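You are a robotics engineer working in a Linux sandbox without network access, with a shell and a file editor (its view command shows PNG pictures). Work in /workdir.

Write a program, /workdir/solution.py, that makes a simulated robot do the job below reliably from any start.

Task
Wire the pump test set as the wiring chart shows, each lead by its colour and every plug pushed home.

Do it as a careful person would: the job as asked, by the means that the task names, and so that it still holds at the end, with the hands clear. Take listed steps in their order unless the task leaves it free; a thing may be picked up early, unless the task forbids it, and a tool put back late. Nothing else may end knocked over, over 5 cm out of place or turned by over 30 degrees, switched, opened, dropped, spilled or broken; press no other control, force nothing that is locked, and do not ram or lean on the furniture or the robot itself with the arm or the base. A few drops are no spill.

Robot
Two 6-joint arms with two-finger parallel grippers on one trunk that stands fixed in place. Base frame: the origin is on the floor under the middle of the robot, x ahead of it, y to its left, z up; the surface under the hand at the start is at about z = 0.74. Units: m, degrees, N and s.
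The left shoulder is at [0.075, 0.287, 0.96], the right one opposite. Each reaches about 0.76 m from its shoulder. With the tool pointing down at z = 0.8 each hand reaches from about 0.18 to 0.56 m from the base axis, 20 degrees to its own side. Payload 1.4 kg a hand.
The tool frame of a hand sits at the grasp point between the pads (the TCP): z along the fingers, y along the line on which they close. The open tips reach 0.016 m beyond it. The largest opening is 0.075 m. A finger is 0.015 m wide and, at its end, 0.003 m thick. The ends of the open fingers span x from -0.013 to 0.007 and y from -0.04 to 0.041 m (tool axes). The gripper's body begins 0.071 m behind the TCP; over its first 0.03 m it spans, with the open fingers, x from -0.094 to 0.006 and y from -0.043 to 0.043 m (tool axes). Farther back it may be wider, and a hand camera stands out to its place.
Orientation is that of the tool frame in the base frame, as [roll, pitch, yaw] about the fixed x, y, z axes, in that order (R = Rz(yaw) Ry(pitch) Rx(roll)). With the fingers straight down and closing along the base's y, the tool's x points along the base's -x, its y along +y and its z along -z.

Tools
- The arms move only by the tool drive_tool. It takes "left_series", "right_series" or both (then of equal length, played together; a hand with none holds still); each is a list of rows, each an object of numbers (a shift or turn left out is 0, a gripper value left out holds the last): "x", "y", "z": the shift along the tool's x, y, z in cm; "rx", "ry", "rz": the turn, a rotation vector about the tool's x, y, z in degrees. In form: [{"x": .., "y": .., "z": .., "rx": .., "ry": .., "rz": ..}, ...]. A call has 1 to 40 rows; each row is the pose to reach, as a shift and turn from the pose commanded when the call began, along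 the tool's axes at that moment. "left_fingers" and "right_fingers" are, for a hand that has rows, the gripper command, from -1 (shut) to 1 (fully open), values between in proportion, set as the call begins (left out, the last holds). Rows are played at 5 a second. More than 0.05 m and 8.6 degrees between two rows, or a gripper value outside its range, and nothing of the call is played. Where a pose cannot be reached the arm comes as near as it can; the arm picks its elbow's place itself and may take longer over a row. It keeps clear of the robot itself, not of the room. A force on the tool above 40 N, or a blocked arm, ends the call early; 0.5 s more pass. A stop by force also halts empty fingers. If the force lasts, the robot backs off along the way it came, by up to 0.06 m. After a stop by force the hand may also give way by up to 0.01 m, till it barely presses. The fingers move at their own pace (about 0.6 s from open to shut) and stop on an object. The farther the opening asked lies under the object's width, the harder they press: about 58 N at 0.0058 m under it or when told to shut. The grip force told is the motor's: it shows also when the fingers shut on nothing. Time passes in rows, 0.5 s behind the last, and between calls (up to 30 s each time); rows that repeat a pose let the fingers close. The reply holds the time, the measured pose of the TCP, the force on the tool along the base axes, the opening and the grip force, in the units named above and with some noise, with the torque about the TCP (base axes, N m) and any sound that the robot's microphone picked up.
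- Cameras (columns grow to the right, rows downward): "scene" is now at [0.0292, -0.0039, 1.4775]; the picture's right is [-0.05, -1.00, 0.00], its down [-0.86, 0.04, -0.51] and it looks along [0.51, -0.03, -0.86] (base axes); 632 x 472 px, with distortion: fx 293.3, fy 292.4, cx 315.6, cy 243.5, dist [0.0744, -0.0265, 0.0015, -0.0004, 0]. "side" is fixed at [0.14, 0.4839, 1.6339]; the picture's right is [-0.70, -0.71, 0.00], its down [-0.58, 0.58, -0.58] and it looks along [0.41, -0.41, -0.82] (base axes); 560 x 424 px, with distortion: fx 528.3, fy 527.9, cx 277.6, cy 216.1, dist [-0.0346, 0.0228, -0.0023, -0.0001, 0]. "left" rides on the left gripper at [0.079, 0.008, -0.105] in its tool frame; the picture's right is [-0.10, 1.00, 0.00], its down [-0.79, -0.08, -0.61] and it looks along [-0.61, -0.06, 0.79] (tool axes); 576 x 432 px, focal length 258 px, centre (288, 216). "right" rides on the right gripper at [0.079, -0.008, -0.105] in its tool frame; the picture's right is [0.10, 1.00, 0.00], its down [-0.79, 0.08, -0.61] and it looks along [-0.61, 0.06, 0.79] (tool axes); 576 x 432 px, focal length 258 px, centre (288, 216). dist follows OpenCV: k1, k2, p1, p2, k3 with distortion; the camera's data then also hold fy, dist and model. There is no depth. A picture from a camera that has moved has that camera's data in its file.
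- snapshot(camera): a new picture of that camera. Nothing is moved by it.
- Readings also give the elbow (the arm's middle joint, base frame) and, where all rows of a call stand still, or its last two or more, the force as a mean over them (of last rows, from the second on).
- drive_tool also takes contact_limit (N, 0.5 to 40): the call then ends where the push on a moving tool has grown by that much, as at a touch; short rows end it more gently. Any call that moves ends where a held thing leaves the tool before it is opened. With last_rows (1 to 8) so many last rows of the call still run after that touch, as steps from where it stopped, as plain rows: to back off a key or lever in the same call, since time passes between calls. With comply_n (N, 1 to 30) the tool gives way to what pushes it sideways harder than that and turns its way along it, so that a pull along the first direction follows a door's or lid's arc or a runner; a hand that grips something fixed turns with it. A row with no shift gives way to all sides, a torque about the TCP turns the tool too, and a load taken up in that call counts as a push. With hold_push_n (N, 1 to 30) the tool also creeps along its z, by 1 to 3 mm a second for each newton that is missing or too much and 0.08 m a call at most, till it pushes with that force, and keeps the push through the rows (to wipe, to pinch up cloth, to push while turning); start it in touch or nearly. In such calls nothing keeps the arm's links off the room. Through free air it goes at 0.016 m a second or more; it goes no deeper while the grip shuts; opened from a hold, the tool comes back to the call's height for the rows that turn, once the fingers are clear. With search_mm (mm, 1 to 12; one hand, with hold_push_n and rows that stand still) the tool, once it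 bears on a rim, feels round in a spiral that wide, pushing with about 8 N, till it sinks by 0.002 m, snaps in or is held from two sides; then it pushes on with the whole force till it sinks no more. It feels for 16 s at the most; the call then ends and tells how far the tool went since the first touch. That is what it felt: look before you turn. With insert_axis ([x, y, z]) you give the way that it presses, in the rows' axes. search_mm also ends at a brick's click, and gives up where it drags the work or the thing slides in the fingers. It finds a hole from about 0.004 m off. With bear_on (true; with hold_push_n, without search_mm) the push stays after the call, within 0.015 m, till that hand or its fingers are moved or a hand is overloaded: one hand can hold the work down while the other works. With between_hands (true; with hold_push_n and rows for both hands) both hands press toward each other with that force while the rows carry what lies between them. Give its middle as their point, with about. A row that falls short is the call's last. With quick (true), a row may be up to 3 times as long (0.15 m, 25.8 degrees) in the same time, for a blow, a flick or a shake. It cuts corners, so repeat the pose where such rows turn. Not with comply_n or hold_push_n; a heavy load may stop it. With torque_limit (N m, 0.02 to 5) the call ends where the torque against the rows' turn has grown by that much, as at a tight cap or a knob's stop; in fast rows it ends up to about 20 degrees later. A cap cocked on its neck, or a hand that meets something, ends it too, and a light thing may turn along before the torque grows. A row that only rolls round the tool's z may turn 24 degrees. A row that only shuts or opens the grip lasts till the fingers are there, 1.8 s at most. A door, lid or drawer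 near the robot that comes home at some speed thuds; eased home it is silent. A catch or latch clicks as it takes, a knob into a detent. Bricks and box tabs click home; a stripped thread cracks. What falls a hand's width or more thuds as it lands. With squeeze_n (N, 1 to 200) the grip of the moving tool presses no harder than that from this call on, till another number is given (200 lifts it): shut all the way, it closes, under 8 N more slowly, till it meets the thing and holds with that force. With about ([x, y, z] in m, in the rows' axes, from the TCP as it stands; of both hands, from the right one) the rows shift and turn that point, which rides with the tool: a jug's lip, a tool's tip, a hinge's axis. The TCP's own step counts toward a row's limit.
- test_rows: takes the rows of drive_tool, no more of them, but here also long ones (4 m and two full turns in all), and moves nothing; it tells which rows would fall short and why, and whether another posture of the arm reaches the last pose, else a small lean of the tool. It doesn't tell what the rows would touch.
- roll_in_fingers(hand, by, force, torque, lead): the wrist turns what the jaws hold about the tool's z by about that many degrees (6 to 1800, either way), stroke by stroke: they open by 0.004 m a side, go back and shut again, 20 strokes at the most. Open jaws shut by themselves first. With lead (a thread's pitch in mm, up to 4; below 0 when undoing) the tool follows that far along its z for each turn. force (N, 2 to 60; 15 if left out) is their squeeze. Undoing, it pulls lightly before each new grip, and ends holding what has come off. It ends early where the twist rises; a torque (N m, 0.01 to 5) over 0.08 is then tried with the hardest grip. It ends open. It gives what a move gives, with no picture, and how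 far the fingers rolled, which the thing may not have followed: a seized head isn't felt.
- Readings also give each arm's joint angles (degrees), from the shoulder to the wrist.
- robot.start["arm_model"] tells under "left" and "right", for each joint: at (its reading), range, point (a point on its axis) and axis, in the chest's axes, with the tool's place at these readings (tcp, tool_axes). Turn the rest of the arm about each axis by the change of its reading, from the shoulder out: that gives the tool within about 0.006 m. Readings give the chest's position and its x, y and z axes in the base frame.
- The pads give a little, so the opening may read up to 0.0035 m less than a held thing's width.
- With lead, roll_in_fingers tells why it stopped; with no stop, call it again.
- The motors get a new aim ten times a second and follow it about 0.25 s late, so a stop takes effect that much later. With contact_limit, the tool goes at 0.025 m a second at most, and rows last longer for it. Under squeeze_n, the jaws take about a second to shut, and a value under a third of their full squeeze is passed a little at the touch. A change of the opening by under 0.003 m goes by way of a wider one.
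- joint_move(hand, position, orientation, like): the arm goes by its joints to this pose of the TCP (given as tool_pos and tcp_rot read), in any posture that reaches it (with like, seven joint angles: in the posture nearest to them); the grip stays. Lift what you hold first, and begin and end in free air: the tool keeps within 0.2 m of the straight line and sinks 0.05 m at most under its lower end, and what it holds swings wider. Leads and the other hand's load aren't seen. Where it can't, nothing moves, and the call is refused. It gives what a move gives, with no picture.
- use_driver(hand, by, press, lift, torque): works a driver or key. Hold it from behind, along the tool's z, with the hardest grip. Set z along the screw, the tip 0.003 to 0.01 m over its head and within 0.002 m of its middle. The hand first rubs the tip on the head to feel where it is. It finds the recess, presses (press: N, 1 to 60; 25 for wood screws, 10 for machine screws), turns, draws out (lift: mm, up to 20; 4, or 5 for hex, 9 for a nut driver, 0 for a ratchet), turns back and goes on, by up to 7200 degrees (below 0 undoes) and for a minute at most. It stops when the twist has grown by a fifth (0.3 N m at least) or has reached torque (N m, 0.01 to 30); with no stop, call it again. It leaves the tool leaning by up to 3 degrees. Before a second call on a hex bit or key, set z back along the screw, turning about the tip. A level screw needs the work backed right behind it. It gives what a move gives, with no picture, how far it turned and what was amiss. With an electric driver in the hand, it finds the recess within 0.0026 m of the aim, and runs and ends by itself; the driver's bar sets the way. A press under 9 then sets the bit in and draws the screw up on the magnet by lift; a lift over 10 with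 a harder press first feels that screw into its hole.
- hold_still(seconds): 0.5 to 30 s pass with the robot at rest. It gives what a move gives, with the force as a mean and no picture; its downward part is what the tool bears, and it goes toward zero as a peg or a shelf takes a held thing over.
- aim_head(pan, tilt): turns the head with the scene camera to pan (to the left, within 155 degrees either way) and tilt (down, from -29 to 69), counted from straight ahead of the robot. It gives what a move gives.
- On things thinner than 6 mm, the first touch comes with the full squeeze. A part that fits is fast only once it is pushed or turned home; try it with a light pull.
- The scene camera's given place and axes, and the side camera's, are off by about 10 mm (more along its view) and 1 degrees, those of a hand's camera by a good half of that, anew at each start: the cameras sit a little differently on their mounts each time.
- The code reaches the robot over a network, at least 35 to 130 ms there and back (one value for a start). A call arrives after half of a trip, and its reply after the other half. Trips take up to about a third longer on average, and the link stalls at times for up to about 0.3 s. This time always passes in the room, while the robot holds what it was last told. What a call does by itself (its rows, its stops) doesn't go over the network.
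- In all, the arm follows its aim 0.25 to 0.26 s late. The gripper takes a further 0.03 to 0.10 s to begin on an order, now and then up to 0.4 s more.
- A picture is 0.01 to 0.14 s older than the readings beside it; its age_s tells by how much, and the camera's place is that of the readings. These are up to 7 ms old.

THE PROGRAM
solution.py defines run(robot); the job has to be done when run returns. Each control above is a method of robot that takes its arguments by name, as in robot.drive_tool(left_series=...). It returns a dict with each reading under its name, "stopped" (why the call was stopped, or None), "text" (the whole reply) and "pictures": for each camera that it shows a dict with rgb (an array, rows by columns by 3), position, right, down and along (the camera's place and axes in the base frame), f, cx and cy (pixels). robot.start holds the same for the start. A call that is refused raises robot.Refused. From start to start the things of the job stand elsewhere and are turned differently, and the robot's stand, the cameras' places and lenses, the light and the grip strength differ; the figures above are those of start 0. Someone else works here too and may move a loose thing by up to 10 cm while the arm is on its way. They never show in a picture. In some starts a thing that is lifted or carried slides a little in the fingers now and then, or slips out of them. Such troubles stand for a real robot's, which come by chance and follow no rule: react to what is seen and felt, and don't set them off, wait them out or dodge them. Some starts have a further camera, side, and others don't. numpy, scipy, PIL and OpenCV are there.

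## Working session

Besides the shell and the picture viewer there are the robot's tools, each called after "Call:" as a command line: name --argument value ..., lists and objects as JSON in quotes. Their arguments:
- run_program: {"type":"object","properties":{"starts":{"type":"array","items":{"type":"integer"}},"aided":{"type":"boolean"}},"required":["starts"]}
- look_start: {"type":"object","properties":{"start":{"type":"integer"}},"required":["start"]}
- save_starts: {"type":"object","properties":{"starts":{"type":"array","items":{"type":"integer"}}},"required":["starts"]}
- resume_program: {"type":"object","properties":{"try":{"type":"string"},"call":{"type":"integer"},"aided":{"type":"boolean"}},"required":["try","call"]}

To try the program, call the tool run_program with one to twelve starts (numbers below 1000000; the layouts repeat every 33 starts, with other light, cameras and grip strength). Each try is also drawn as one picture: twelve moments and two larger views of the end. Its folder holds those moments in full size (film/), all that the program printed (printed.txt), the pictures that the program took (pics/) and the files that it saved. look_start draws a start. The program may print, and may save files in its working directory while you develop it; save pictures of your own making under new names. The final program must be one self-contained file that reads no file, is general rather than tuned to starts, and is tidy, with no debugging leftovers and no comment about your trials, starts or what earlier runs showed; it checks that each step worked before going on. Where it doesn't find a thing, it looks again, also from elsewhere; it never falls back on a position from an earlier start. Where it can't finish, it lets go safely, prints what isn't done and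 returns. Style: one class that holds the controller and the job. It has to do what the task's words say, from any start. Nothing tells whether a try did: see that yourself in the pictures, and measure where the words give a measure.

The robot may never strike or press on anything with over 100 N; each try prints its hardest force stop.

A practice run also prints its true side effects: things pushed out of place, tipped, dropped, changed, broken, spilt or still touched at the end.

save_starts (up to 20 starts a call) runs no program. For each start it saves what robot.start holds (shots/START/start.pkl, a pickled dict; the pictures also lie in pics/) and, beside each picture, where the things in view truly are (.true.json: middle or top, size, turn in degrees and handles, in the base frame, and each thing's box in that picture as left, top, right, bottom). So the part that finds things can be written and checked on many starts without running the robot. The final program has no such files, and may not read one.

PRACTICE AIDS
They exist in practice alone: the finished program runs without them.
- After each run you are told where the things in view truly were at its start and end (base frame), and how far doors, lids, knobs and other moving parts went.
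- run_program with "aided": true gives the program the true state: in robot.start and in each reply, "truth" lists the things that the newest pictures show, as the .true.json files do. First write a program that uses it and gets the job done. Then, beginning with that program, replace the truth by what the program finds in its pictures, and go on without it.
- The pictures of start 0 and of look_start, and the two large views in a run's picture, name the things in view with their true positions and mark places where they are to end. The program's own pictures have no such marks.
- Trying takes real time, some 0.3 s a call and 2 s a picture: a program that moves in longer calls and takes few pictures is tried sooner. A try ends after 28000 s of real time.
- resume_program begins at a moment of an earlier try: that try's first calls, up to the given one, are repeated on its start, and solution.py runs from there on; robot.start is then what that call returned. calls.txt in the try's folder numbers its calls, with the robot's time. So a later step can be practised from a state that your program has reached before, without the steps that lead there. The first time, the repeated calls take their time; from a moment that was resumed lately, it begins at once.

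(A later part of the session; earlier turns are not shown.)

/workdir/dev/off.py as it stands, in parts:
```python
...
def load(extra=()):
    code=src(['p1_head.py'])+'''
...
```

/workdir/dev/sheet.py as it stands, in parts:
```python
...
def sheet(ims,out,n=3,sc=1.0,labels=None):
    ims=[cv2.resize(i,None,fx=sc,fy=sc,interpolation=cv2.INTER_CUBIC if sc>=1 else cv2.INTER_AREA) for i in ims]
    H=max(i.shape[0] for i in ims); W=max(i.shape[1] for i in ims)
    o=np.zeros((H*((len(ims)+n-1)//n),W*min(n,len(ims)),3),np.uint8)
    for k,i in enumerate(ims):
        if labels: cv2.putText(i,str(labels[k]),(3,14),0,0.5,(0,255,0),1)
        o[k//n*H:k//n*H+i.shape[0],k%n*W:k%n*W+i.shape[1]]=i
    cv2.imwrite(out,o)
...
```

```bash
cd /workdir; cat src/p3_see.py
```

```text
    # ------------------------------------------------------------------ seeing

    def look(self, hand):
        """A picture of a hand's camera with the tool's pose and a mask of the usable pixels."""
        picture = self.robot.snapshot(camera=hand)["pictures"][hand]
        return self.make_view(hand, picture, self.gap(hand))

    @staticmethod
    def camera_pose(picture):
        pose = frame(picture["position"])
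        axes = np.array([picture["right"], picture["down"], picture["along"]]).T
        pose[:3, :3] = Rotation.from_matrix(axes).as_matrix()
        return pose

    def make_view(self, hand, picture, gap):
        tool = self.camera_pose(picture) @ inv(self.told_mount[hand])
        rgb = picture["rgb"].astype(np.float32)
        tones = np.log(np.maximum(cv2.GaussianBlur(rgb, (0, 0), 0.7) - VEIL, 6))
        view = Record(hand=hand, tool=tool, eye=tool @ self.mount[hand], focal=picture["f"],
                      centre=np.array([picture["cx"], picture["cy"]]), rgb=rgb,
                      dark=-np.log(rgb.mean(axis=2) + 5), chroma=-np.diff(tones, axis=2),
                      free=np.ones(rgb.shape[:2], np.float32))
        view.free[:2] = view.free[-2:] = view.free[:, :2] = view.free[:, -2:] = 0
        for side in (1, -1):
            back, front = (self.finger(part, side, gap) for part in (FINGER_BACK, FINGER_FRONT))
            self.blank(view, carry(tool, np.r_[back[:3], front[:4]]))
            self.blank(view, carry(tool, np.r_[back[2:], front[3:]]))
        body = np.array(list(product((0.008, -0.09), (-0.046, 0.046), (-0.058, -0.11))))
        self.blank(view, carry(tool, body))
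        return view

    @staticmethod
    def finger(points, side, gap):
        return (points + [0, gap / 2, 0]) * [1, side, 1]

    @staticmethod
    def blank(view, corners):
        """Mark the pixels behind a convex thing as unusable."""
        hull = cv2.convexHull(np.clip(project(view, corners), -9e3, 9e3).round().astype(np.int32))
        cv2.fillConvexPoly(view.free, hull, 0)
        cv2.polylines(view.free, [hull], True, 0, 4)

    @staticmethod
    def edge_pixels(view, pose, edges):
        """The middles and outward normals, in the picture, of a model's edge pieces."""
        start, end = (project(view, carry(pose, points)) for points in edges)
        along = (end - start) / np.maximum(norm(end - start, axis=1, keepdims=True), 1e-6)
        return (start + end) / 2, along[:, ::-1] * [1, -1]

    def fit(self, view, image, outline, pose, cov, reaches, contrast, masked=True, guess=None):
        """Refine a pose so that the model's outline lies on falling edges of the image.

        pose and cov are what is known beforehand. Returns the new pose, its covariance,
        and the share of the visible outline that has found its edge.
        """
        known, pose = pose, pose if guess is None else guess
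        weight = np.zeros((7, 7))
        weight[:6, :6], weight[6, 6] = inv(cov), 1 / 0.4 ** 2
        for reach in reaches:
            edges = outline(pose)
            pixels, normals = self.edge_pixels(view, pose, edges)
            steps = np.arange(-reach - 1, reach + 1.01, 0.25)
            lines = pixels[:, None] + steps[:, None] * normals[:, None]
            profile = sample(image, lines)
            fall, steps = profile[:, :-8] - profile[:, 8:], steps[4:-4]
            best = np.argmax(fall * (1 - 0.4 * (steps / reach) ** 2), axis=1)
            peak = fall[np.arange(len(best)), best]
            near = np.abs(steps - steps[best, None]) <= 1.25
            crest = np.maximum(fall - 0.6 * peak[:, None], 0) * near + 1e-9
            offset = crest @ steps / crest.sum(axis=1)
            visible = np.ones(len(best), bool)
            if masked:
                visible = sample(view.free, pixels[:, None])[:, 0] > 0.9
            found = visible & (peak > contrast) & (best > 0) & (best < len(steps) - 1)
            middles = (edges[0] + edges[1]) / 2
            moved = [project(view, carry(pose @ twist(step), middles)) for step in np.eye(6) * 1e-5]
            rest = project(view, carry(pose, middles))
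            slopes = np.c_[np.sum((moved - rest) * normals, axis=2).T / 1e-5, np.ones(len(best))]
            pull, step = weight @ np.r_[untwist(inv(pose) @ known), 0], np.zeros(7)
            for _ in range(4):
                trust = found / (1 + ((offset - slopes @ step) / (0.4 * reach)) ** 2) ** 2
                information = slopes.T @ (trust[:, None] * slopes) + weight
                step = np.linalg.solve(information, slopes.T @ (trust * offset) + pull)
            pose = pose @ twist(step)
        self.debug = pixels, normals, offset - slopes @ step, found, visible, step[6]
        matched = found & (np.abs(offset - slopes @ step) < 0.9)
        return pose, inv(information)[:6, :6], matched.sum() / max(visible.sum(), 12)

    def slide(self, view, image, edges, pose, across, along, contrast):
        """Shift a model across and along the line of sight to its strongest edges."""
        sight = pose[:3, 3] - view.eye[:3, 3]
        scale = sight @ view.eye[:3, 2] / view.focal
        span = np.arange(-(across / scale // 1.5), across / scale // 1.5 + 1) * 1.5
        shifts, found = np.array(list(product(span, span))), []
        for depth in np.linspace(-along, along, 2 * round(along / 0.006) + 1):
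            placed = frame(sight / norm(sight) * depth) @ pose
            pixels, normals = self.edge_pixels(view, placed, edges)
            inside, outside = (sample(image, shifts[:, None] + pixels + normals * step)
                               for step in (-2, 2))
            scores = np.clip((inside - outside) / contrast, -1, 1).mean(axis=1)
            shift = shifts[np.argmax(scores)] * scale * (1 + depth / norm(sight))
            found.append((scores.max(), frame(view.eye[:3, :2] @ shift) @ placed))
        return max(found, key=lambda item: item[0])

    def calibrate(self, view):
        """Find how the camera sits on the hand from the outline of the open fingers."""
        line, gap = np.r_[FINGER_BACK[3::-1], FINGER_FRONT[:4]], self.gap(view.hand)
        pieces = [segments(self.finger(line, side, gap)[::-side], 0.002) for side in (1, -1)]
        edges = [np.vstack(part) for part in zip(*pieces)]
        _, guess = self.slide(view, view.dark, edges, view.tool, 0.02, 0.024, 0.3)
        tool, _, share = self.fit(view, view.dark, lambda pose: edges, view.tool, doubt(6, 0.4),
                                  (6, 4, 3, 2, 2), 0.1, masked=False, guess=guess)
        if share > 0.6:
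            self.mount[view.hand] = inv(tool) @ view.eye
        return share > 0.6

    # ------------------------------------------------------------------ panels

    @staticmethod
    def draw_panel(name, labels):
        """The ink on a panel, from its top down to just below the sockets."""
        width, places, _ = PANELS[name]
        ink = np.zeros((round((PANEL_TOP + 0.012) / INK_PIXEL), round(width / INK_PIXEL)), np.uint8)

        def pixels(points):
            spots = (np.array(points) * [1, -1] + [width / 2, PANEL_TOP]) / INK_PIXEL - 0.5
            return np.round(spots * 16).astype(np.int32)

        words = [(name, 0, TITLE_LINE)] + [(w, -y, LABEL_LINE) for w, y in zip(labels, places)]
        for word, middle, line in words:
            layer = np.zeros_like(ink)
            left = middle - LETTER_UNIT * sum(GLYPHS[letter][0] for letter in word) / 2
            for advance, strokes in map(GLYPHS.get, word):
                lines = [pixels(np.array(stroke) * LETTER_UNIT + [left, line]) for stroke in strokes]
                cv2.polylines(layer, lines, False, 255, 9, cv2.LINE_AA, 4)
                left += advance * LETTER_UNIT
            top, bottom = pixels([(0, line + 14.2 * LETTER_UNIT), (0, line)])[:, 1] // 16 + 1
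            ink[top:bottom] |= layer[top:bottom]
        for y in places:
            cv2.circle(ink, pixels((-y, 0)), int(SOCKET_RADIUS / INK_PIXEL * 16), 255, -1,
                       cv2.LINE_AA, 4)
        return ink.astype(np.float32) / 255

    def panel_model(self, name, labels=()):
        """A panel's ink as a template of 1 mm pixels and as edge pieces in its own frame."""
        ink = self.draw_panel(name, labels)
        fine = cv2.resize(cv2.GaussianBlur(ink, (0, 0), 1.2), None, fx=2, fy=2) > 0.5
        starts, ends = [], []
        for contour in cv2.findContours(fine.astype(np.uint8), cv2.RETR_LIST,
                                        cv2.CHAIN_APPROX_NONE)[0]:
            spots = (contour[::-12, 0] + 0.5) * INK_PIXEL / 2
            line = np.c_[np.zeros(len(spots)), [PANELS[name][0] / 2, PANEL_TOP] - spots]
            starts.append(line)
            ends.append(np.roll(line, -1, axis=0))
        template = cv2.resize(ink, None, fx=0.25, fy=0.25, interpolation=cv2.INTER_AREA)
        return Record(name=name, labels=labels, edges=(np.vstack(starts), np.vstack(ends)),
                      template=cv2.GaussianBlur(template, (0, 0), 0.9))

    @staticmethod
    def rectify(view, pose, size, margin):
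        """The ink that the picture shows on a panel's plane, in pixels of 1 mm."""
        (rows, columns), (wider, taller) = size, margin
        y, z = np.meshgrid(columns / 2 - 0.5 - np.arange(-wider, columns + wider),
                           PANEL_TOP * 1000 - 0.5 - np.arange(-taller, rows + taller))
        pixels = project(view, carry(pose, np.stack([0 * y, y, z], axis=2) / 1000))
        ink = cv2.morphologyEx(sample(view.dark, pixels), cv2.MORPH_TOPHAT, np.ones((21, 21)))
        return np.minimum(ink, 0.35) * sample(view.free, pixels)

    def match_panel(self, view, model, poses, margin):
        """Search the planes of these poses for a panel: (likeness, its pose)."""
        found = []
        for pose in poses:
            ink = self.rectify(view, pose, model.template.shape, margin)
            scores = cv2.matchTemplate(ink + 1e-3 * (np.indices(ink.shape)[1] % 2 > 0).astype(
                np.float32), model.template, cv2.TM_CCOEFF_NORMED)
            _, score, _, spot = cv2.minMaxLoc(scores)
            found.append((score, pose @ frame(np.r_[0, np.subtract(margin, spot) / 1000])))
        return max(found, key=lambda item: item[0])

    def fit_panel(self, view, model, pose, cov, guess=None, reaches=(4, 3, 2.5, 2, 1.5, 1.5)):
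        return self.fit(view, view.dark, lambda _: model.edges, pose, cov, reaches, 0.05,
                        guess=guess)

    def find_panel(self, view, name):
        """Look for a box anywhere ahead of the camera and read its labels, or give None."""
        model, (x, y, _) = self.panel_model(name), view.eye[:3, 3]
        planes = [frame((x + ahead, y, TABLE + SOCKET_HEIGHT), yaw)
                  for ahead in np.arange(0.14, 0.40, 0.016) for yaw in (-18, -6, 6, 18)]
        score, pose = self.match_panel(view, model, planes, (200, 24))
        planes = [pose @ frame((ahead, 0, 0), yaw)
                  for ahead in (-0.012, -0.006, 0, 0.006, 0.012) for yaw in (-8, -4, 0, 4, 8)]
        score, pose = self.match_panel(view, model, planes, (12, 12))
        pose, cov, share = self.fit_panel(view, model, pose, doubt(15, (3, 3, 8)))
        labels, lead = self.read_labels(view, name, pose)
        self.debug2 = score, share, lead, labels, pose
        if score < 0.55 or share < 0.6 or lead < 0.03:
            return None
        box = self.panel_model(name, labels)
        box.pose, _, box.share = self.fit_panel(view, box, pose, doubt(15, (3, 3, 8)))
        box.lead = lead
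        return box

    def read_labels(self, view, name, pose):
        """The labels from left to right, and how far that reading leads any swap of two."""
        width, places, words = PANELS[name]
        scores = np.zeros((len(places), len(words)))
        for column, word in enumerate(words):
            template = self.panel_model(name, [word] * len(places)).template
            ink = self.rectify(view, pose, template.shape, (0, 0))
            for row, y in enumerate(places):
                middle = round((width / 2 - y) * 1000)
                scores[row, column] = cv2.matchTemplate(
                    ink[21:44, middle - 16:middle + 16], template[23:42, middle - 14:middle + 14],
                    cv2.TM_CCOEFF_NORMED).max()
        order = linear_sum_assignment(-scores)[1]
        scores = scores[:, order]
        swaps = np.diag(scores)[:, None] + np.diag(scores) - scores - scores.T
        lead = np.min(swaps + 9 * np.eye(len(order))) * (np.diag(scores).min() > 0.6)
        return [words[index] for index in order], lead
```

```bash
cd /workdir; cat dev/off.py; cat dev/base2.py; cat dev/base3.py; cat dev/base4.py
```

```text
"""offline harness"""
import sys,glob,pickle,time,re; sys.path.insert(0,'/workdir/dev')
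import numpy as np, cv2
from sheet import sheet
from util import zoom
np.set_printoptions(precision=4,suppress=True,linewidth=170)
import os
def src(parts): return ''.join(open('/workdir/src/'+p).read() for p in parts)
def load(extra=()):
    code=src(['p1_head.py'])+'''
VEIL=20
class W:
    def __init__(s,st):
        s.told_mount={}; s.g={h:.075 for h in HANDS}
        for h in HANDS:
            T=frame(st[h+'_tool_pos']); T[:3,:3]=Rotation.from_euler('xyz',st[h+'_tcp_rot'],degrees=True).as_matrix()
            s.told_mount[h]=inv(T)@s.camera_pose(st['pictures'][h])
        s.mount=dict(s.told_mount); s.boxes={}
    def gap(s,h): return s.g[h]
    def view(s,f):
        d=pickle.load(open(f,'rb')); h=os.path.basename(f).split('_')[1]; s.g[h]=d['read'][h+'_finger_gap']
        v=s.make_view(h,d['pic'],s.g[h]); v.truth=d['snap'].get('truth'); return v
'''+src(['p3_see.py',*extra])
    g={'os':os,'pickle':pickle}; exec(compile(code,'gen','exec'),g); open('/workdir/v/gen.py','w').write(code); return g
def start(s): return pickle.load(open(f'/workdir/shots/{s}/start.pkl','rb'))
def overlay(v,dbg,box=None,sc=3,gam=0.7):
    px,n,r,found,vis,sw=dbg
    if box is None:
        lo=np.maximum(px.min(0)-12,0).astype(int); hi=np.minimum(px.max(0)+12,[576,432]).astype(int); box=(*lo,*hi)
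    im=np.clip((v.rgb[...,::-1]/255)**gam*270,0,255).astype(np.uint8)
    z=cv2.resize(im[box[1]:box[3],box[0]:box[2]],None,fx=sc,fy=sc,interpolation=cv2.INTER_CUBIC)
    for p,nn,rr,f,vv in zip(px,n,r,found,vis):
        q=tuple(((p-box[:2]+.5)*sc).astype(int)); 
        cv2.circle(z,q,1,(0,255,0) if f and abs(rr)<.9 else (0,0,255) if vv else (255,128,0),-1)
    return z
import numpy as np, cv2, pickle, time
from scipy.spatial.transform import Rotation as Rot
R0=np.diag([-1.,1,-1])
def pose(yaw,tilt): return Rot.from_euler('z',yaw,degrees=True).as_matrix()@Rot.from_euler('y',-tilt,degrees=True).as_matrix()@R0
class B:
    def __init__(s,robot):
        s.r=robot; s.last=robot.start; s.n=0; s.log=[]
    def P(s,h): return np.array(s.last[h+'_tool_pos'])
    def R(s,h): return Rot.from_euler('xyz',s.last[h+'_tcp_rot'],degrees=True).as_matrix()
    def rows(s,h,p,R,n=None,step=0.03,ang=7):
        p0,Ra=s.P(h),s.R(h)
        d=Ra.T@(np.array(p)-p0); rv=Rot.from_matrix(Ra.T@R).as_rotvec(degrees=True)
        m=n or max(1,int(np.ceil(max(np.linalg.norm(d)/step,np.linalg.norm(rv)/ang))))
        return [dict(zip(('x','y','z','rx','ry','rz'),map(float,np.r_[d*100,rv]*(k+1)/m))) for k in range(m)]
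    def go(s,h,p,R,step=0.03,**kw):
        s.last=s.r.drive_tool(**{h+'_series':s.rows(h,p,R,step=step)},**kw)
        print('go',h,np.round(p,4),'->',s.P(h),s.last[h+'_tcp_rot'],s.last[h+'_force'],s.last[h+'_finger_gap'],s.last['stopped'],list(s.last.get('pictures',{})),s.last['time_s'])
        return s.last
    def snap(s,c,tag=''):
        r=s.r.snapshot(camera=c); s.n+=1
        p=r['pictures'][c]
        pickle.dump(dict(pic=p,read={k:v for k,v in s.last.items() if k!='pictures'},snap={k:v for k,v in r.items() if k!='pictures'}),open(f'{s.n:03d}_{c}_{tag}.pkl','wb'))
        return p
    def rel(s,h,d,n=1,hold=0,**kw):
        d=s.R(h).T@np.array(d,float)*100
        rows=[dict(x=float(d[0]*(k+1)/n),y=float(d[1]*(k+1)/n),z=float(d[2]*(k+1)/n)) for k in range(n)]
        s.last=s.r.drive_tool(**{h+'_series':rows+[rows[-1]]*hold},**kw)
        s.show(h,'rel'); return s.last
    def show(s,h,tag=''):
        L=s.last
        extra=[l for l in L['text'].split('\n') if not l.startswith(('time_s','left_','right_','chest','head','left joints','right joints','truth'))]
        print(tag,h,L[h+'_tool_pos'],L[h+'_tcp_rot'],'F',L[h+'_force'],'gap',L[h+'_finger_gap'],L[h+'_finger_force'],L['stopped'],L['time_s'],extra)
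    def truth(s,name):
        r=s.r.snapshot(camera='scene')
        print([ (t['centre'],t['yaw'],t['tilt']) for t in r['truth'] if t['name']==name+' plug'])
    def rec(s,h,d,rv=(0,0,0),n=1,hold=0,**kw):
        """step in tool axes, logged"""
        v=np.r_[np.array(d,float)*100,rv]
        rows=[dict(zip(('x','y','z','rx','ry','rz'),map(float,v*(k+1)/n))) for k in range(n)]
        s.last=s.r.drive_tool(**{h+'_series':rows+[rows[-1]]*hold},**kw)
        s.log.append((h,v,n,hold,{k:x for k,x in s.last.items() if k not in('pictures','truth')}))
        pickle.dump(s.log,open('log.pickle','wb'))
    def fine(s,h,p,R,tol=0.0008,n=6):
        for k in range(n):
            e=np.linalg.norm(s.P(h)-p)
            if e<tol: break
            s.last=s.r.drive_tool(**{h+'_series':s.rows(h,p,R,n=2)})
        s.show(h,f'fine{k}')
def rotv(v): return Rot.from_rotvec(v).as_matrix()
class Arm:
    def __init__(s, m, chest=(0,0,0.96)):
        keep=[i for i,a in enumerate(m['axis']) if np.linalg.norm(a)>0.5]
        s.at=np.radians(np.array(m['at'])[keep]); s.rng=np.radians(np.array(m['range'])[keep])
        s.pt=np.array(m['point'])[keep]+chest; s.ax=np.array(m['axis'])[keep]; s.ax/=np.linalg.norm(s.ax,axis=1)[:,None]
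        s.tcp=np.array(m['tcp'])+chest; s.R=Rot.from_matrix(np.array(m['tool_axes']).T).as_matrix()
    def fk(s,q):
        R=np.eye(3); t=np.zeros(3); P=[];A=[]
        for i in range(6):
            P.append(R@s.pt[i]+t); A.append(R@s.ax[i])
            Ri=rotv(s.ax[i]*(q[i]-s.at[i])); t=t+R@(s.pt[i]-Ri@s.pt[i]); R=R@Ri
        return R@s.tcp+t, R@s.R, np.array(P), np.array(A)
    def ik(s,p,R,q=None,n=40):
        q=s.at.copy() if q is None else q.copy()
        for _ in range(n):
            pp,RR,P,A=s.fk(q)
            e=np.r_[p-pp,0.2*Rot.from_matrix(R@RR.T).as_rotvec()]
            if np.linalg.norm(e)<1e-4: break
            J=np.vstack([np.cross(A,pp-P).T,0.2*A.T])
            d=np.linalg.solve(J.T@J+1e-4*np.eye(6),J.T@e)
            d*=min(1,0.4/np.abs(d).max())
            q=q+d
        return q,np.linalg.norm(e),np.degrees(np.min(np.minimum(q-s.rng[:,0],s.rng[:,1]-q)))
K=np.array([80,80,80,10,10,10.])
class C(B):
    def setup(s):
        st=s.r.start
        s.A={h:Arm(st['arm_model'][h]) for h in ('left','right')}
    def Q(s,h): return np.radians(np.array(s.last[h+'_joint angles'])[[0,1,3,4,5,6]])
    def jac(s,h,q,pt):
        p,R,P,ax=s.A[h].fk(q); return np.vstack([np.cross(ax,(p+R@pt)-P).T,ax.T])
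    def push(s,h,tip,a,prof,**kw):
        """prof: list of (shift, force) along a"""
        A=s.A[h]; q0=s.Q(h); p0,Ra,_,_=A.fk(q0); rows=[]
        for d,F in prof:
            q,_,_=A.ik(p0+d*a,Ra,q0); q=q+s.jac(h,q,tip).T@np.r_[F*a,0,0,0]/K
            p1,Rb,_,_=A.fk(q)
            rows.append(dict(zip(('x','y','z','rx','ry','rz'),map(float,np.r_[Ra.T@(p1-p0)*100,Rot.from_matrix(Ra.T@Rb).as_rotvec(degrees=True)]))))
        s.last=s.r.drive_tool(**{h+'_series':rows},**kw)
    def fine(s,h,p,R,tol=0.0005,n=6):
        for k in range(n):
            e=np.linalg.norm(s.P(h)-p)
            if e<tol: break
            s.last=s.r.drive_tool(**{h+'_series':s.rows(h,p,R,n=2)})
    def tru(s,name):
        r=s.r.snapshot(camera='scene')
        return max([(t['centre'],t['yaw'],t['tilt']) for t in r['truth'] if t['name']==name+' plug'],key=lambda c:c[0][2])
def pose3(yaw,tilt,roll=0): return Rot.from_euler('ZXY',[yaw,roll,-tilt],degrees=True).as_matrix()@R0
class D(C):
    def mv(s,fingers=None,**T):
        n=max(len(s.rows(h,*t,step=0.04,ang=8)) for h,t in T.items())
        kw={h+'_series':s.rows(h,*t,n=n) for h,t in T.items()}
        if fingers is not None: kw.update({h+'_fingers':fingers for h in T})
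        s.last=s.r.drive_tool(**kw)
        if s.last['stopped']: print('STOP',s.last['stopped'],T)
    def reach(s,h,p,R):
        q0=np.radians([0,25,110,20,90,0]); q,e,m=s.A[h].ik(np.array(p),R,q0)
        return m if e<1e-3 else -99
```

```bash
cd /workdir; cat solution.py; ls runs/017_start0 runs/017_start0/pics | head -80; cat dev/t3.py; cat dev/t4.py; cat dev/t1.py
```

```text
import numpy as np, cv2, pickle, time
from scipy.spatial.transform import Rotation as Rot
R0=np.diag([-1.,1,-1])
def pose(yaw,tilt): return Rot.from_euler('z',yaw,degrees=True).as_matrix()@Rot.from_euler('y',-tilt,degrees=True).as_matrix()@R0
class B:
    def __init__(s,robot):
        s.r=robot; s.last=robot.start; s.n=0; s.log=[]
    def P(s,h): return np.array(s.last[h+'_tool_pos'])
    def R(s,h): return Rot.from_euler('xyz',s.last[h+'_tcp_rot'],degrees=True).as_matrix()
    def rows(s,h,p,R,n=None,step=0.03,ang=7):
        p0,Ra=s.P(h),s.R(h)
        d=Ra.T@(np.array(p)-p0); rv=Rot.from_matrix(Ra.T@R).as_rotvec(degrees=True)
        m=n or max(1,int(np.ceil(max(np.linalg.norm(d)/step,np.linalg.norm(rv)/ang))))
        return [dict(zip(('x','y','z','rx','ry','rz'),map(float,np.r_[d*100,rv]*(k+1)/m))) for k in range(m)]
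    def go(s,h,p,R,step=0.03,**kw):
        s.last=s.r.drive_tool(**{h+'_series':s.rows(h,p,R,step=step)},**kw)
        print('go',h,np.round(p,4),'->',s.P(h),s.last[h+'_tcp_rot'],s.last[h+'_force'],s.last[h+'_finger_gap'],s.last['stopped'],list(s.last.get('pictures',{})),s.last['time_s'])
        return s.last
    def snap(s,c,tag=''):
        r=s.r.snapshot(camera=c); s.n+=1
        p=r['pictures'][c]
        pickle.dump(dict(pic=p,read={k:v for k,v in s.last.items() if k!='pictures'},snap={k:v for k,v in r.items() if k!='pictures'}),open(f'{s.n:03d}_{c}_{tag}.pkl','wb'))
        return p
    def rel(s,h,d,n=1,hold=0,**kw):
        d=s.R(h).T@np.array(d,float)*100
        rows=[dict(x=float(d[0]*(k+1)/n),y=float(d[1]*(k+1)/n),z=float(d[2]*(k+1)/n)) for k in range(n)]
        s.last=s.r.drive_tool(**{h+'_series':rows+[rows[-1]]*hold},**kw)
        s.show(h,'rel'); return s.last
    def show(s,h,tag=''):
        L=s.last
        extra=[l for l in L['text'].split('\n') if not l.startswith(('time_s','left_','right_','chest','head','left joints','right joints','truth'))]
        print(tag,h,L[h+'_tool_pos'],L[h+'_tcp_rot'],'F',L[h+'_force'],'gap',L[h+'_finger_gap'],L[h+'_finger_force'],L['stopped'],L['time_s'],extra)
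    def truth(s,name):
        r=s.r.snapshot(camera='scene')
        print([ (t['centre'],t['yaw'],t['tilt']) for t in r['truth'] if t['name']==name+' plug'])
    def rec(s,h,d,rv=(0,0,0),n=1,hold=0,**kw):
        """step in tool axes, logged"""
        v=np.r_[np.array(d,float)*100,rv]
        rows=[dict(zip(('x','y','z','rx','ry','rz'),map(float,v*(k+1)/n))) for k in range(n)]
        s.last=s.r.drive_tool(**{h+'_series':rows+[rows[-1]]*hold},**kw)
        s.log.append((h,v,n,hold,{k:x for k,x in s.last.items() if k not in('pictures','truth')}))
        pickle.dump(s.log,open('log.pickle','wb'))
    def fine(s,h,p,R,tol=0.0008,n=6):
        for k in range(n):
            e=np.linalg.norm(s.P(h)-p)
            if e<tol: break
            s.last=s.r.drive_tool(**{h+'_series':s.rows(h,p,R,n=2)})
        s.show(h,f'fine{k}')
def rotv(v): return Rot.from_rotvec(v).as_matrix()
class Arm:
    def __init__(s, m, chest=(0,0,0.96)):
        keep=[i for i,a in enumerate(m['axis']) if np.linalg.norm(a)>0.5]
        s.at=np.radians(np.array(m['at'])[keep]); s.rng=np.radians(np.array(m['range'])[keep])
        s.pt=np.array(m['point'])[keep]+chest; s.ax=np.array(m['axis'])[keep]; s.ax/=np.linalg.norm(s.ax,axis=1)[:,None]
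        s.tcp=np.array(m['tcp'])+chest; s.R=Rot.from_matrix(np.array(m['tool_axes']).T).as_matrix()
    def fk(s,q):
        R=np.eye(3); t=np.zeros(3); P=[];A=[]
        for i in range(6):
            P.append(R@s.pt[i]+t); A.append(R@s.ax[i])
            Ri=rotv(s.ax[i]*(q[i]-s.at[i])); t=t+R@(s.pt[i]-Ri@s.pt[i]); R=R@Ri
        return R@s.tcp+t, R@s.R, np.array(P), np.array(A)
    def ik(s,p,R,q=None,n=40):
        q=s.at.copy() if q is None else q.copy()
        for _ in range(n):
            pp,RR,P,A=s.fk(q)
            e=np.r_[p-pp,0.2*Rot.from_matrix(R@RR.T).as_rotvec()]
            if np.linalg.norm(e)<1e-4: break
            J=np.vstack([np.cross(A,pp-P).T,0.2*A.T])
            d=np.linalg.solve(J.T@J+1e-4*np.eye(6),J.T@e)
            d*=min(1,0.4/np.abs(d).max())
            q=q+d
        return q,np.linalg.norm(e),np.degrees(np.min(np.minimum(q-s.rng[:,0],s.rng[:,1]-q)))
K=np.array([80,80,80,10,10,10.])
class C(B):
    def setup(s):
        st=s.r.start
        s.A={h:Arm(st['arm_model'][h]) for h in ('left','right')}
    def Q(s,h): return np.radians(np.array(s.last[h+'_joint angles'])[[0,1,3,4,5,6]])
    def jac(s,h,q,pt):
        p,R,P,ax=s.A[h].fk(q); return np.vstack([np.cross(ax,(p+R@pt)-P).T,ax.T])
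    def push(s,h,tip,a,prof,**kw):
        """prof: list of (shift, force) along a"""
        A=s.A[h]; q0=s.Q(h); p0,Ra,_,_=A.fk(q0); rows=[]
        for d,F in prof:
            q,_,_=A.ik(p0+d*a,Ra,q0); q=q+s.jac(h,q,tip).T@np.r_[F*a,0,0,0]/K
            p1,Rb,_,_=A.fk(q)
            rows.append(dict(zip(('x','y','z','rx','ry','rz'),map(float,np.r_[Ra.T@(p1-p0)*100,Rot.from_matrix(Ra.T@Rb).as_rotvec(degrees=True)]))))
        s.last=s.r.drive_tool(**{h+'_series':rows},**kw)
    def fine(s,h,p,R,tol=0.0005,n=6):
        for k in range(n):
            e=np.linalg.norm(s.P(h)-p)
            if e<tol: break
            s.last=s.r.drive_tool(**{h+'_series':s.rows(h,p,R,n=2)})
    def tru(s,name):
        r=s.r.snapshot(camera='scene')
        return max([(t['centre'],t['yaw'],t['tilt']) for t in r['truth'] if t['name']==name+' plug'],key=lambda c:c[0][2])
def pose3(yaw,tilt,roll=0): return Rot.from_euler('ZXY',[yaw,roll,-tilt],degrees=True).as_matrix()@R0
class D(C):
    def mv(s,fingers=None,**T):
        n=max(len(s.rows(h,*t,step=0.04,ang=8)) for h,t in T.items())
        kw={h+'_series':s.rows(h,*t,n=n) for h,t in T.items()}
        if fingers is not None: kw.update({h+'_fingers':fingers for h in T})
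        s.last=s.r.drive_tool(**kw)
        if s.last['stopped']: print('STOP',s.last['stopped'],T)
    def reach(s,h,p,R):
        q0=np.radians([0,25,110,20,90,0]); q,e,m=s.A[h].ik(np.array(p),R,q0)
        return m if e<1e-3 else -99
def run(robot):
    b=D(robot); b.setup(); Z=0.90; T=pose(0,0); F=pose(0,48); seen={}
    def both(tag):
        for h in ('left','right'): b.snap(h,tag)
    b.mv(left=((.29,.30,.97),T),right=((.29,-.12,.97),T))
    for l,r in (((.29,.30),(.29,-.10)),((.42,.30),(.42,-.10)),((.41,.09),(.42,-.33)),((.29,.09),(.29,-.33))):
        b.mv(left=((*l,Z),T),right=((*r,Z),T)); both('top')
    b.mv(left=((.39,.05,.88),F),right=((.39,-.28,.88),F)); both('face')
    b.mv(left=((.39,.28,.88),F),right=((.39,-.05,.88),F)); both('face')
    b.mv(fingers=-.6,left=((.39,.28,.88),F),right=((.39,-.05,.88),F)); b.last=robot.hold_still(seconds=0.6); both('shut')
    park={'left':((.25,.42,.98),T),'right':((.25,-.42,.98),T)}
    b.mv(fingers=-.25,**park)
    tr=robot.snapshot(camera='scene')['truth']
    plugs=[t for t in tr if t['name'].endswith(' plug')]
    rng=np.random.default_rng(int(abs(plugs[0]['centre'][1])*1e4))
    for t in plugs:
        col=t['name'].split()[0]
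        if rng.random()>(0.6 if col in('brown','black') else 0.2): continue
        c=np.array(t['centre']); mate=[u for u in plugs if u['name']==t['name'] and u is not t]
        if not mate: continue
        yaw=t['yaw']%180
        yaw=(yaw+90+180)%360-180
        if np.sin(np.radians(yaw))*(c[1]-mate[0]['centre'][1])<0: yaw=(yaw+360)%360-180
        opts=[]
        for h in ('left','right'):
            for roll in (0,10,-10):
                R=pose3(yaw,35,roll); p=c+pose3(yaw,0,roll)@R0@[-.007,0,.014]
                opts.append((min(b.reach(h,p+[0,0,.07],R),b.reach(h,p+[0,0,.02],R),10)-abs(roll)*.3,h,roll,p,R))
        m,h,roll,p,R=max(opts,key=lambda o:o[0]); print(col,c,yaw,m,h,roll)
        if m<1: continue
        b.mv(**{h:((.33,.15 if h=='left' else -.15,.93),pose3(yaw/2,20))})
        b.mv(**{h:(p+[0,0,.12],R)}); b.mv(**{h:(p+[0,0,.065],R)}); b.snap(h,'hover_'+col)
        if c[0]<.41: b.mv(**{h:(p+[0,0,.02],R)}); b.snap(h,'low_'+col)
        b.mv(**{h:(p+[0,0,.14],R)}); b.mv(**{h:park[h]})
runs/017_start0:
001_left_top.pkl
002_right_top.pkl
003_left_top.pkl
004_right_top.pkl
005_left_top.pkl
006_right_top.pkl
007_left_top.pkl
008_right_top.pkl
009_left_face.pkl
010_right_face.pkl
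011_left_face.pkl
012_right_face.pkl
013_left_shut.pkl
014_right_shut.pkl
015_left_hover_blue.pkl
016_left_low_blue.pkl
017_left_hover_black.pkl
calls.txt
film
film.png
pics
printed.txt
solution.py

runs/017_start0/pics:
000_left.json
000_left.png
000_right.json
000_right.png
000_scene.json
000_scene.png
000_side.json
000_side.png
003_left.json
003_left.png
004_right.json
004_right.png
006_left.json
006_left.png
007_right.json
007_right.png
010_left.json
010_left.png
011_right.json
011_right.png
013_left.json
013_left.png
014_right.json
014_right.png
016_left.json
016_left.png
017_right.json
017_right.png
020_left.json
020_left.png
021_right.json
021_right.png
024_left.json
024_left.png
025_right.json
025_right.png
028_scene.json
028_scene.png
033_left.json
033_left.png
035_left.json
035_left.png
042_left.json
042_left.png
import sys; sys.path.insert(0,'dev')
from off import *
globals().update(load())
ims=[];RS={n:[] for n in PANELS}; boxes={}
for s in range(11):
    w=W(start(s)); fs=sorted(glob.glob(f'runs/017_start{s}/*_face*'))
    for f in fs[:2]: assert w.calibrate(w.view(f))
    out=[]
    for f,name in zip(fs,('CONTROLLER','MOTOR','ARRAY','CONTROLLER')):
        v=w.view(f); t=time.time(); b=w.find_panel(v,name); sc,sh,lead,lab,pose=w.debug2
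        print(s,name[:4],f'{sc:.2f} {sh:.2f} {lead:.2f}',''.join(lab),np.round(pose[:3,3],3),np.round(Rotation.from_matrix(pose[:3,:3]).as_euler('ZXY',degrees=True),1),f'{b.share:.2f} {w.debug[5]:.2f}' if b else None,f'{time.time()-t:.1f}')
        if b:
            boxes[s,name,v.hand]=b
            px,n,r,found,vis,sw=w.debug; RS[name].append((b,np.where(found,r,np.nan)))
            if s<2: ims.append(overlay(v,w.debug))
pickle.dump((RS,boxes),open('v/rs.pickle','wb'))
sheet(ims,'v/a.png',2)
import sys; sys.path.insert(0,'dev')
from off import *
G=load(); globals().update(G)
DIR=dict(red=(1,-.1),brown=(.93,.36),yellow=(0.1,1),blue=(-.64,-.77),black=(-.64,-.77))
COL=dict(red=(0,0,255),brown=(20,80,150),yellow=(0,200,220),blue=(255,80,0),black=(0,0,0))
rec=[]
for s in range(11):
    w=W(start(s)); fs=sorted(glob.glob(f'runs/017_start{s}/*_face*'))
    for f in fs[:2]: w.calibrate(w.view(f))
    for f in sorted(glob.glob(f'runs/017_start{s}/*.pkl')):
        if 'face' in f or 'shut' in f: continue
        v=w.view(f); sm=cv2.medianBlur(v.rgb.astype(np.uint8),5).astype(np.float32); sm=cv2.GaussianBlur(sm,(0,0),1.5)
        ch=-np.diff(np.log(np.maximum(sm-20,6)),axis=2); wood=np.median(ch[60:170,150:420].reshape(-1,2),0)
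        woodrgb=np.median(sm[60:170,150:420].reshape(-1,3),0); darkest=np.percentile(v.rgb.reshape(-1,3),0.5,axis=0)
        for t in v.truth:
            if not t['name'].endswith(' plug'): continue
            c=t['name'].split()[0]; u=project(v,np.array(t['centre'])).astype(int)
            if not(40<u[0]<536 and 30<u[1]<150) or t['centre'][0]>0.43: continue
            win=(slice(u[1]-25,u[1]+25),slice(u[0]-30,u[0]+30)); d=ch[win]-wood; sc=d@DIR[c]
            if c in('black','brown'):
                big=cv2.dilate((norm(d,axis=2)>(.5 if c=='black' else .65)).astype(np.uint8),np.ones((9,9)))
                if big.any(): continue
            k=np.unravel_index(np.argmax(cv2.blur(sc,(5,5))),sc.shape); rec.append((c,sm[win][k],woodrgb,darkest,s))
pickle.dump(rec,open('v/col.pickle','wb'))
print(np.percentile([r[3].mean() for r in rec],[0,25,50,75,100]))
ims=[]
for veil in (0,20,30):
    im=np.full((500,560,3),255,np.uint8); cv2.line(im,(250,0),(250,500),(200,200,200)); cv2.line(im,(0,320),(560,320),(200,200,200))
    st={c:[] for c in DIR}
    for c,rgb,wd,dk,s in rec:
        f=lambda x:-np.diff(np.log(np.maximum(x-veil,6))); d=f(rgb)-f(wd); st[c].append(np.r_[norm(d),np.degrees(np.arctan2(d[1],d[0])),rgb.mean()/wd.mean()])
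        cv2.circle(im,(int(250+d[0]*200),int(320-d[1]*200)),2,COL[c],-1)
    for c in st: print(veil,c,len(st[c]),*np.percentile(st[c],[1,10,50,90,99],axis=0).T.round(2))
    ims.append(im)
sheet(ims,'v/a.png',3)
import sys; sys.path.insert(0,'dev')
from off import *
globals().update(load())
ims=[];RS=[]
for s in range(11):
    w=W(start(s))
    for h in HANDS:
        out=[]
        for f in sorted(glob.glob(f'runs/017_start{s}/*{h}_face*'))+sorted(glob.glob(f'runs/017_start{s}/*{h}_top*'))[:1]:
            w.mount=dict(w.told_mount); v=w.view(f); ok=w.calibrate(v)
            d=untwist(w.mount[h]@inv(w.told_mount[h])); px,n,r,found,vis,sw=w.debug
            out.append(f'{ok} {np.round(d[:3]*1000,1)} {np.round(np.degrees(d[3:]),1)} {np.mean(found&(abs(r)<.9)):.2f} {sw:.2f}')
            if 'face' in f: RS.append(np.where(found,r,np.nan))
            if s<2 and len(out)==1: ims.append(overlay(v,w.debug))
        print(s,h,' | '.join(out))
print(np.round(np.nanmean(RS,0),1)); print(np.round(np.nanstd(RS,0),1))
sheet(ims,'v/a.png',2)
```

View /workdir/start0/pics/000_scene.png

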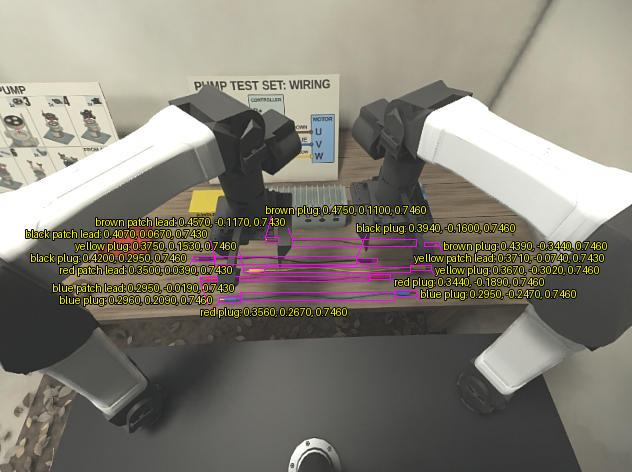

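```bash
cd /workdir; python3 dev/sheet.py v/a.png 3 1 runs/017_start0/pics/003_left.png runs/017_start0/pics/006_left.png runs/017_start0/pics/010_left.png runs/017_start0/pics/011_right.png runs/017_start0/pics/016_left.png runs/017_start0/pics/028_scene.png runs/017_start0/pics/033_left.png runs/017_start0/pics/035_left.png runs/017_start0/pics/042_left.png; cat dev/sheet.py
```

```text
import sys, cv2, numpy as np, pickle
def load(f):
    if f.endswith('.pkl'): return pickle.load(open(f,'rb'))['pic']['rgb'][...,::-1].copy()
    return cv2.imread(f)
def sheet(ims,out,n=3,sc=1.0,labels=None):
    ims=[cv2.resize(i,None,fx=sc,fy=sc,interpolation=cv2.INTER_CUBIC if sc>=1 else cv2.INTER_AREA) for i in ims]
    H=max(i.shape[0] for i in ims); W=max(i.shape[1] for i in ims)
    o=np.zeros((H*((len(ims)+n-1)//n),W*min(n,len(ims)),3),np.uint8)
    for k,i in enumerate(ims):
        if labels: cv2.putText(i,str(labels[k]),(3,14),0,0.5,(0,255,0),1)
        o[k//n*H:k//n*H+i.shape[0],k%n*W:k%n*W+i.shape[1]]=i
    cv2.imwrite(out,o)
if __name__=='__main__':
    out,n,sc=sys.argv[1],int(sys.argv[2]),float(sys.argv[3]); fs=sys.argv[4:]
    sheet([load(f) for f in fs],out,n,sc,[f.split('/')[-1] for f in fs])
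```

View /workdir/v/a.png

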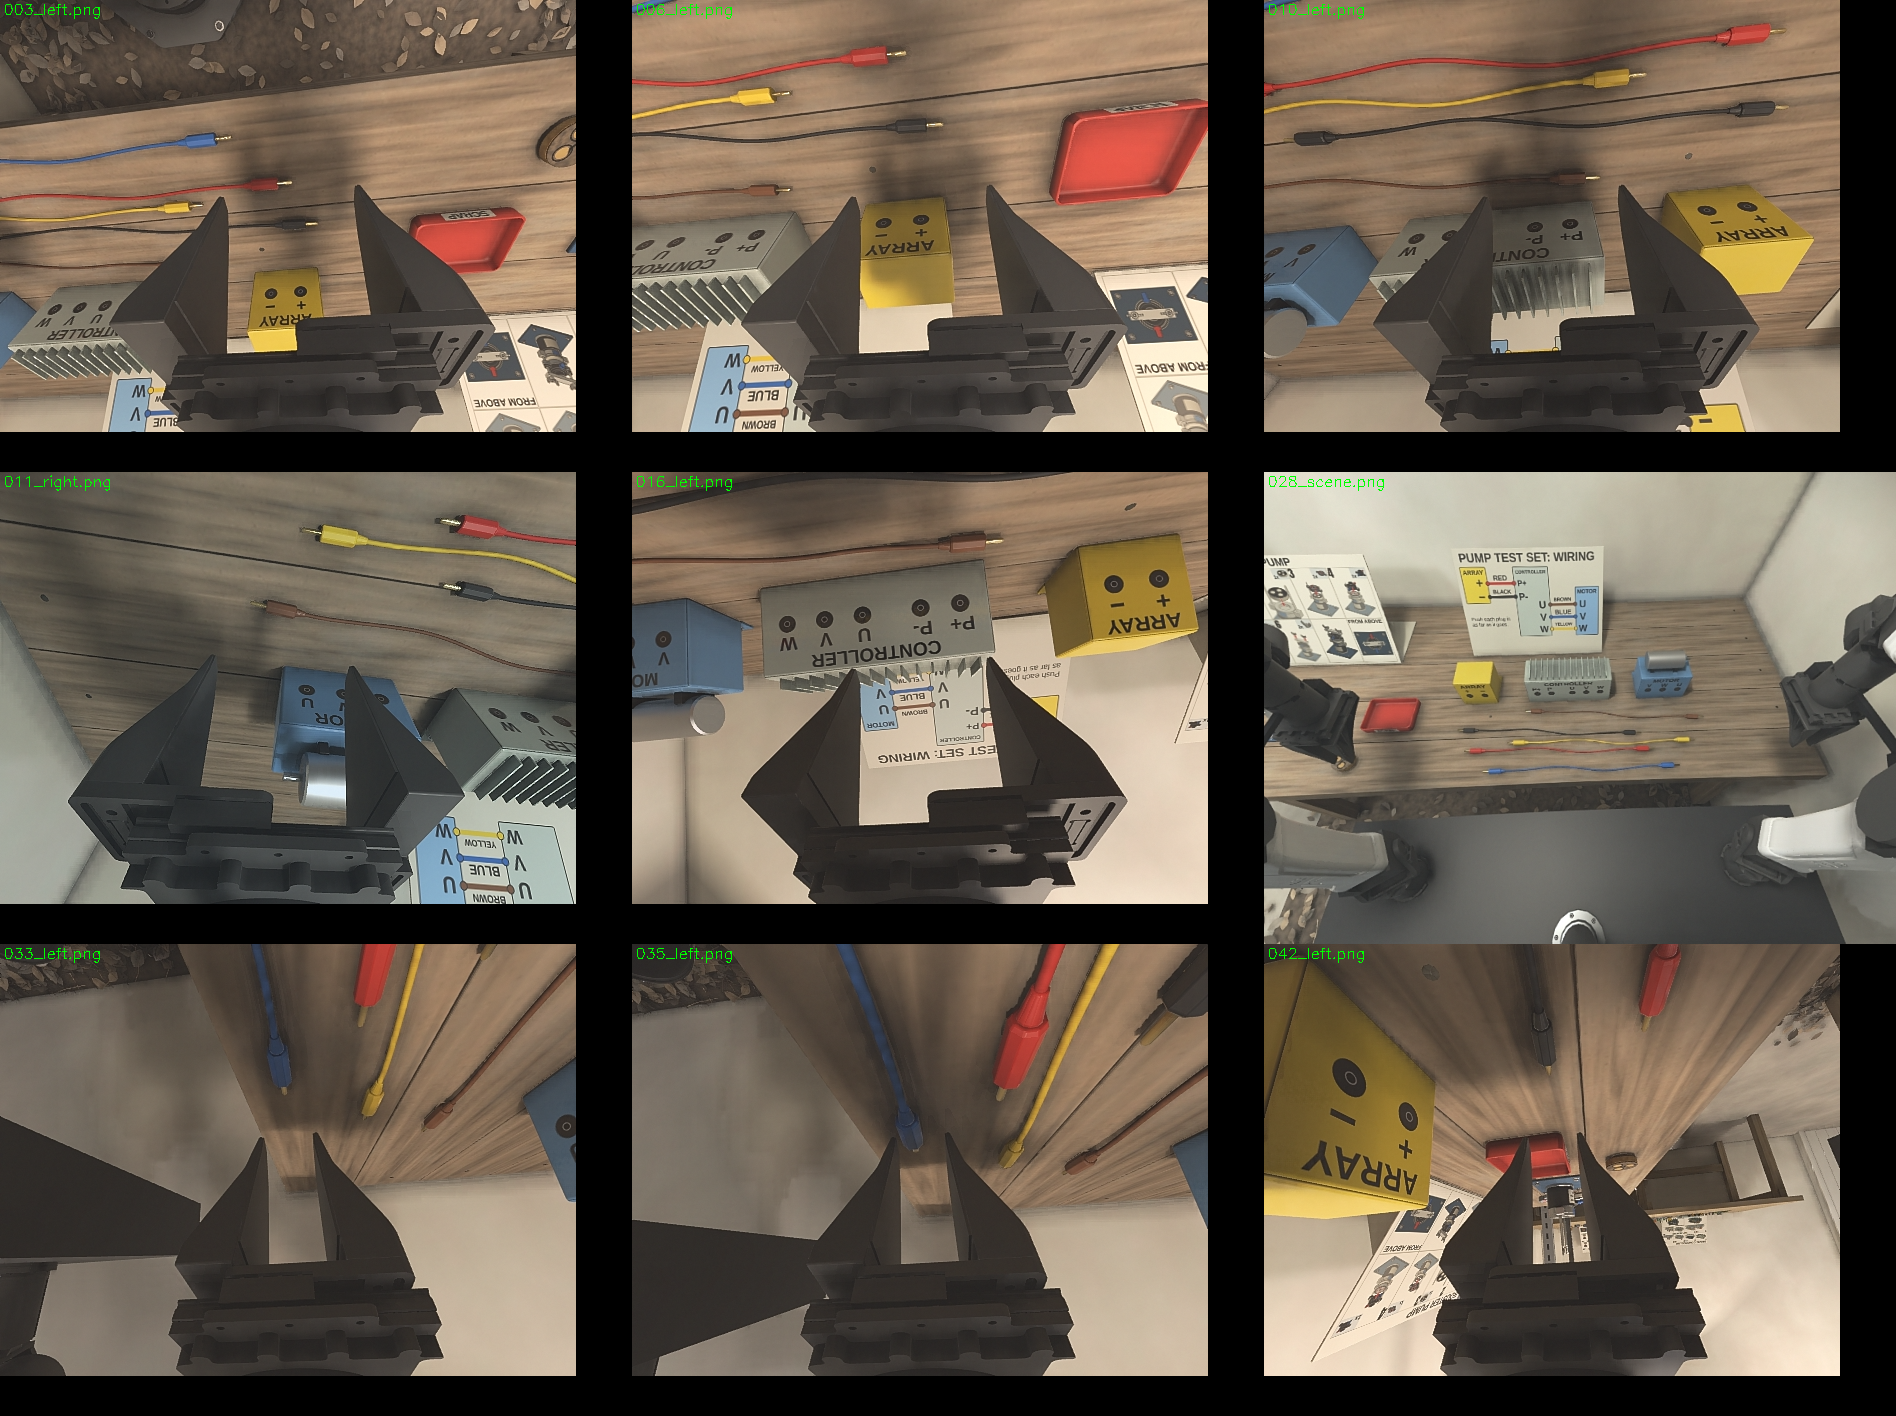

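```bash
cd /workdir; ls runs/007_start0/*.pkl runs/012_start0/*.pkl runs/014_start0/*.pkl | xargs -n1 basename | tr '\n' ' '; cat > dev/v1.py <<'E'
import sys; sys.path.insert(0,'dev')
from off import *
fs=sorted(glob.glob('runs/007_start0/*left*.pkl'))[-4:]+sorted(glob.glob('runs/012_start0/*left*.pkl'))[:2]+sorted(glob.glob('runs/014_start0/*left*.pkl'))[:2]
ims=[pickle.load(open(f,'rb'))['pic']['rgb'][40:300,190:400,::-1].copy() for f in fs]
sheet(ims,'v/a.png',4,2.2,[f[5:] for f in fs])
E
python3 dev/v1.py
```

```text
001_left_pre.pkl 002_left_pre.pkl 003_left_pre.pkl 004_left_down.pkl 005_left_down.pkl 006_left_down.pkl 007_left_touch.pkl 008_left_shut.pkl 009_left_up.pkl 010_left_front.pkl 011_side_.pkl 001_left_step.pkl 002_left_step.pkl 003_left_step.pkl 004_left_step.pkl 005_left_step.pkl 006_left_step.pkl 001_left_8.pkl 002_left_12.pkl 003_left_16.pkl 004_left_20.pkl 005_left_24.pkl 006_left_24.pkl 007_left_16.pkl 008_left_8.pkl 009_left_0.pkl 010_left_open.pkl 011_left_up.pkl 012_left_back.pkl 
```

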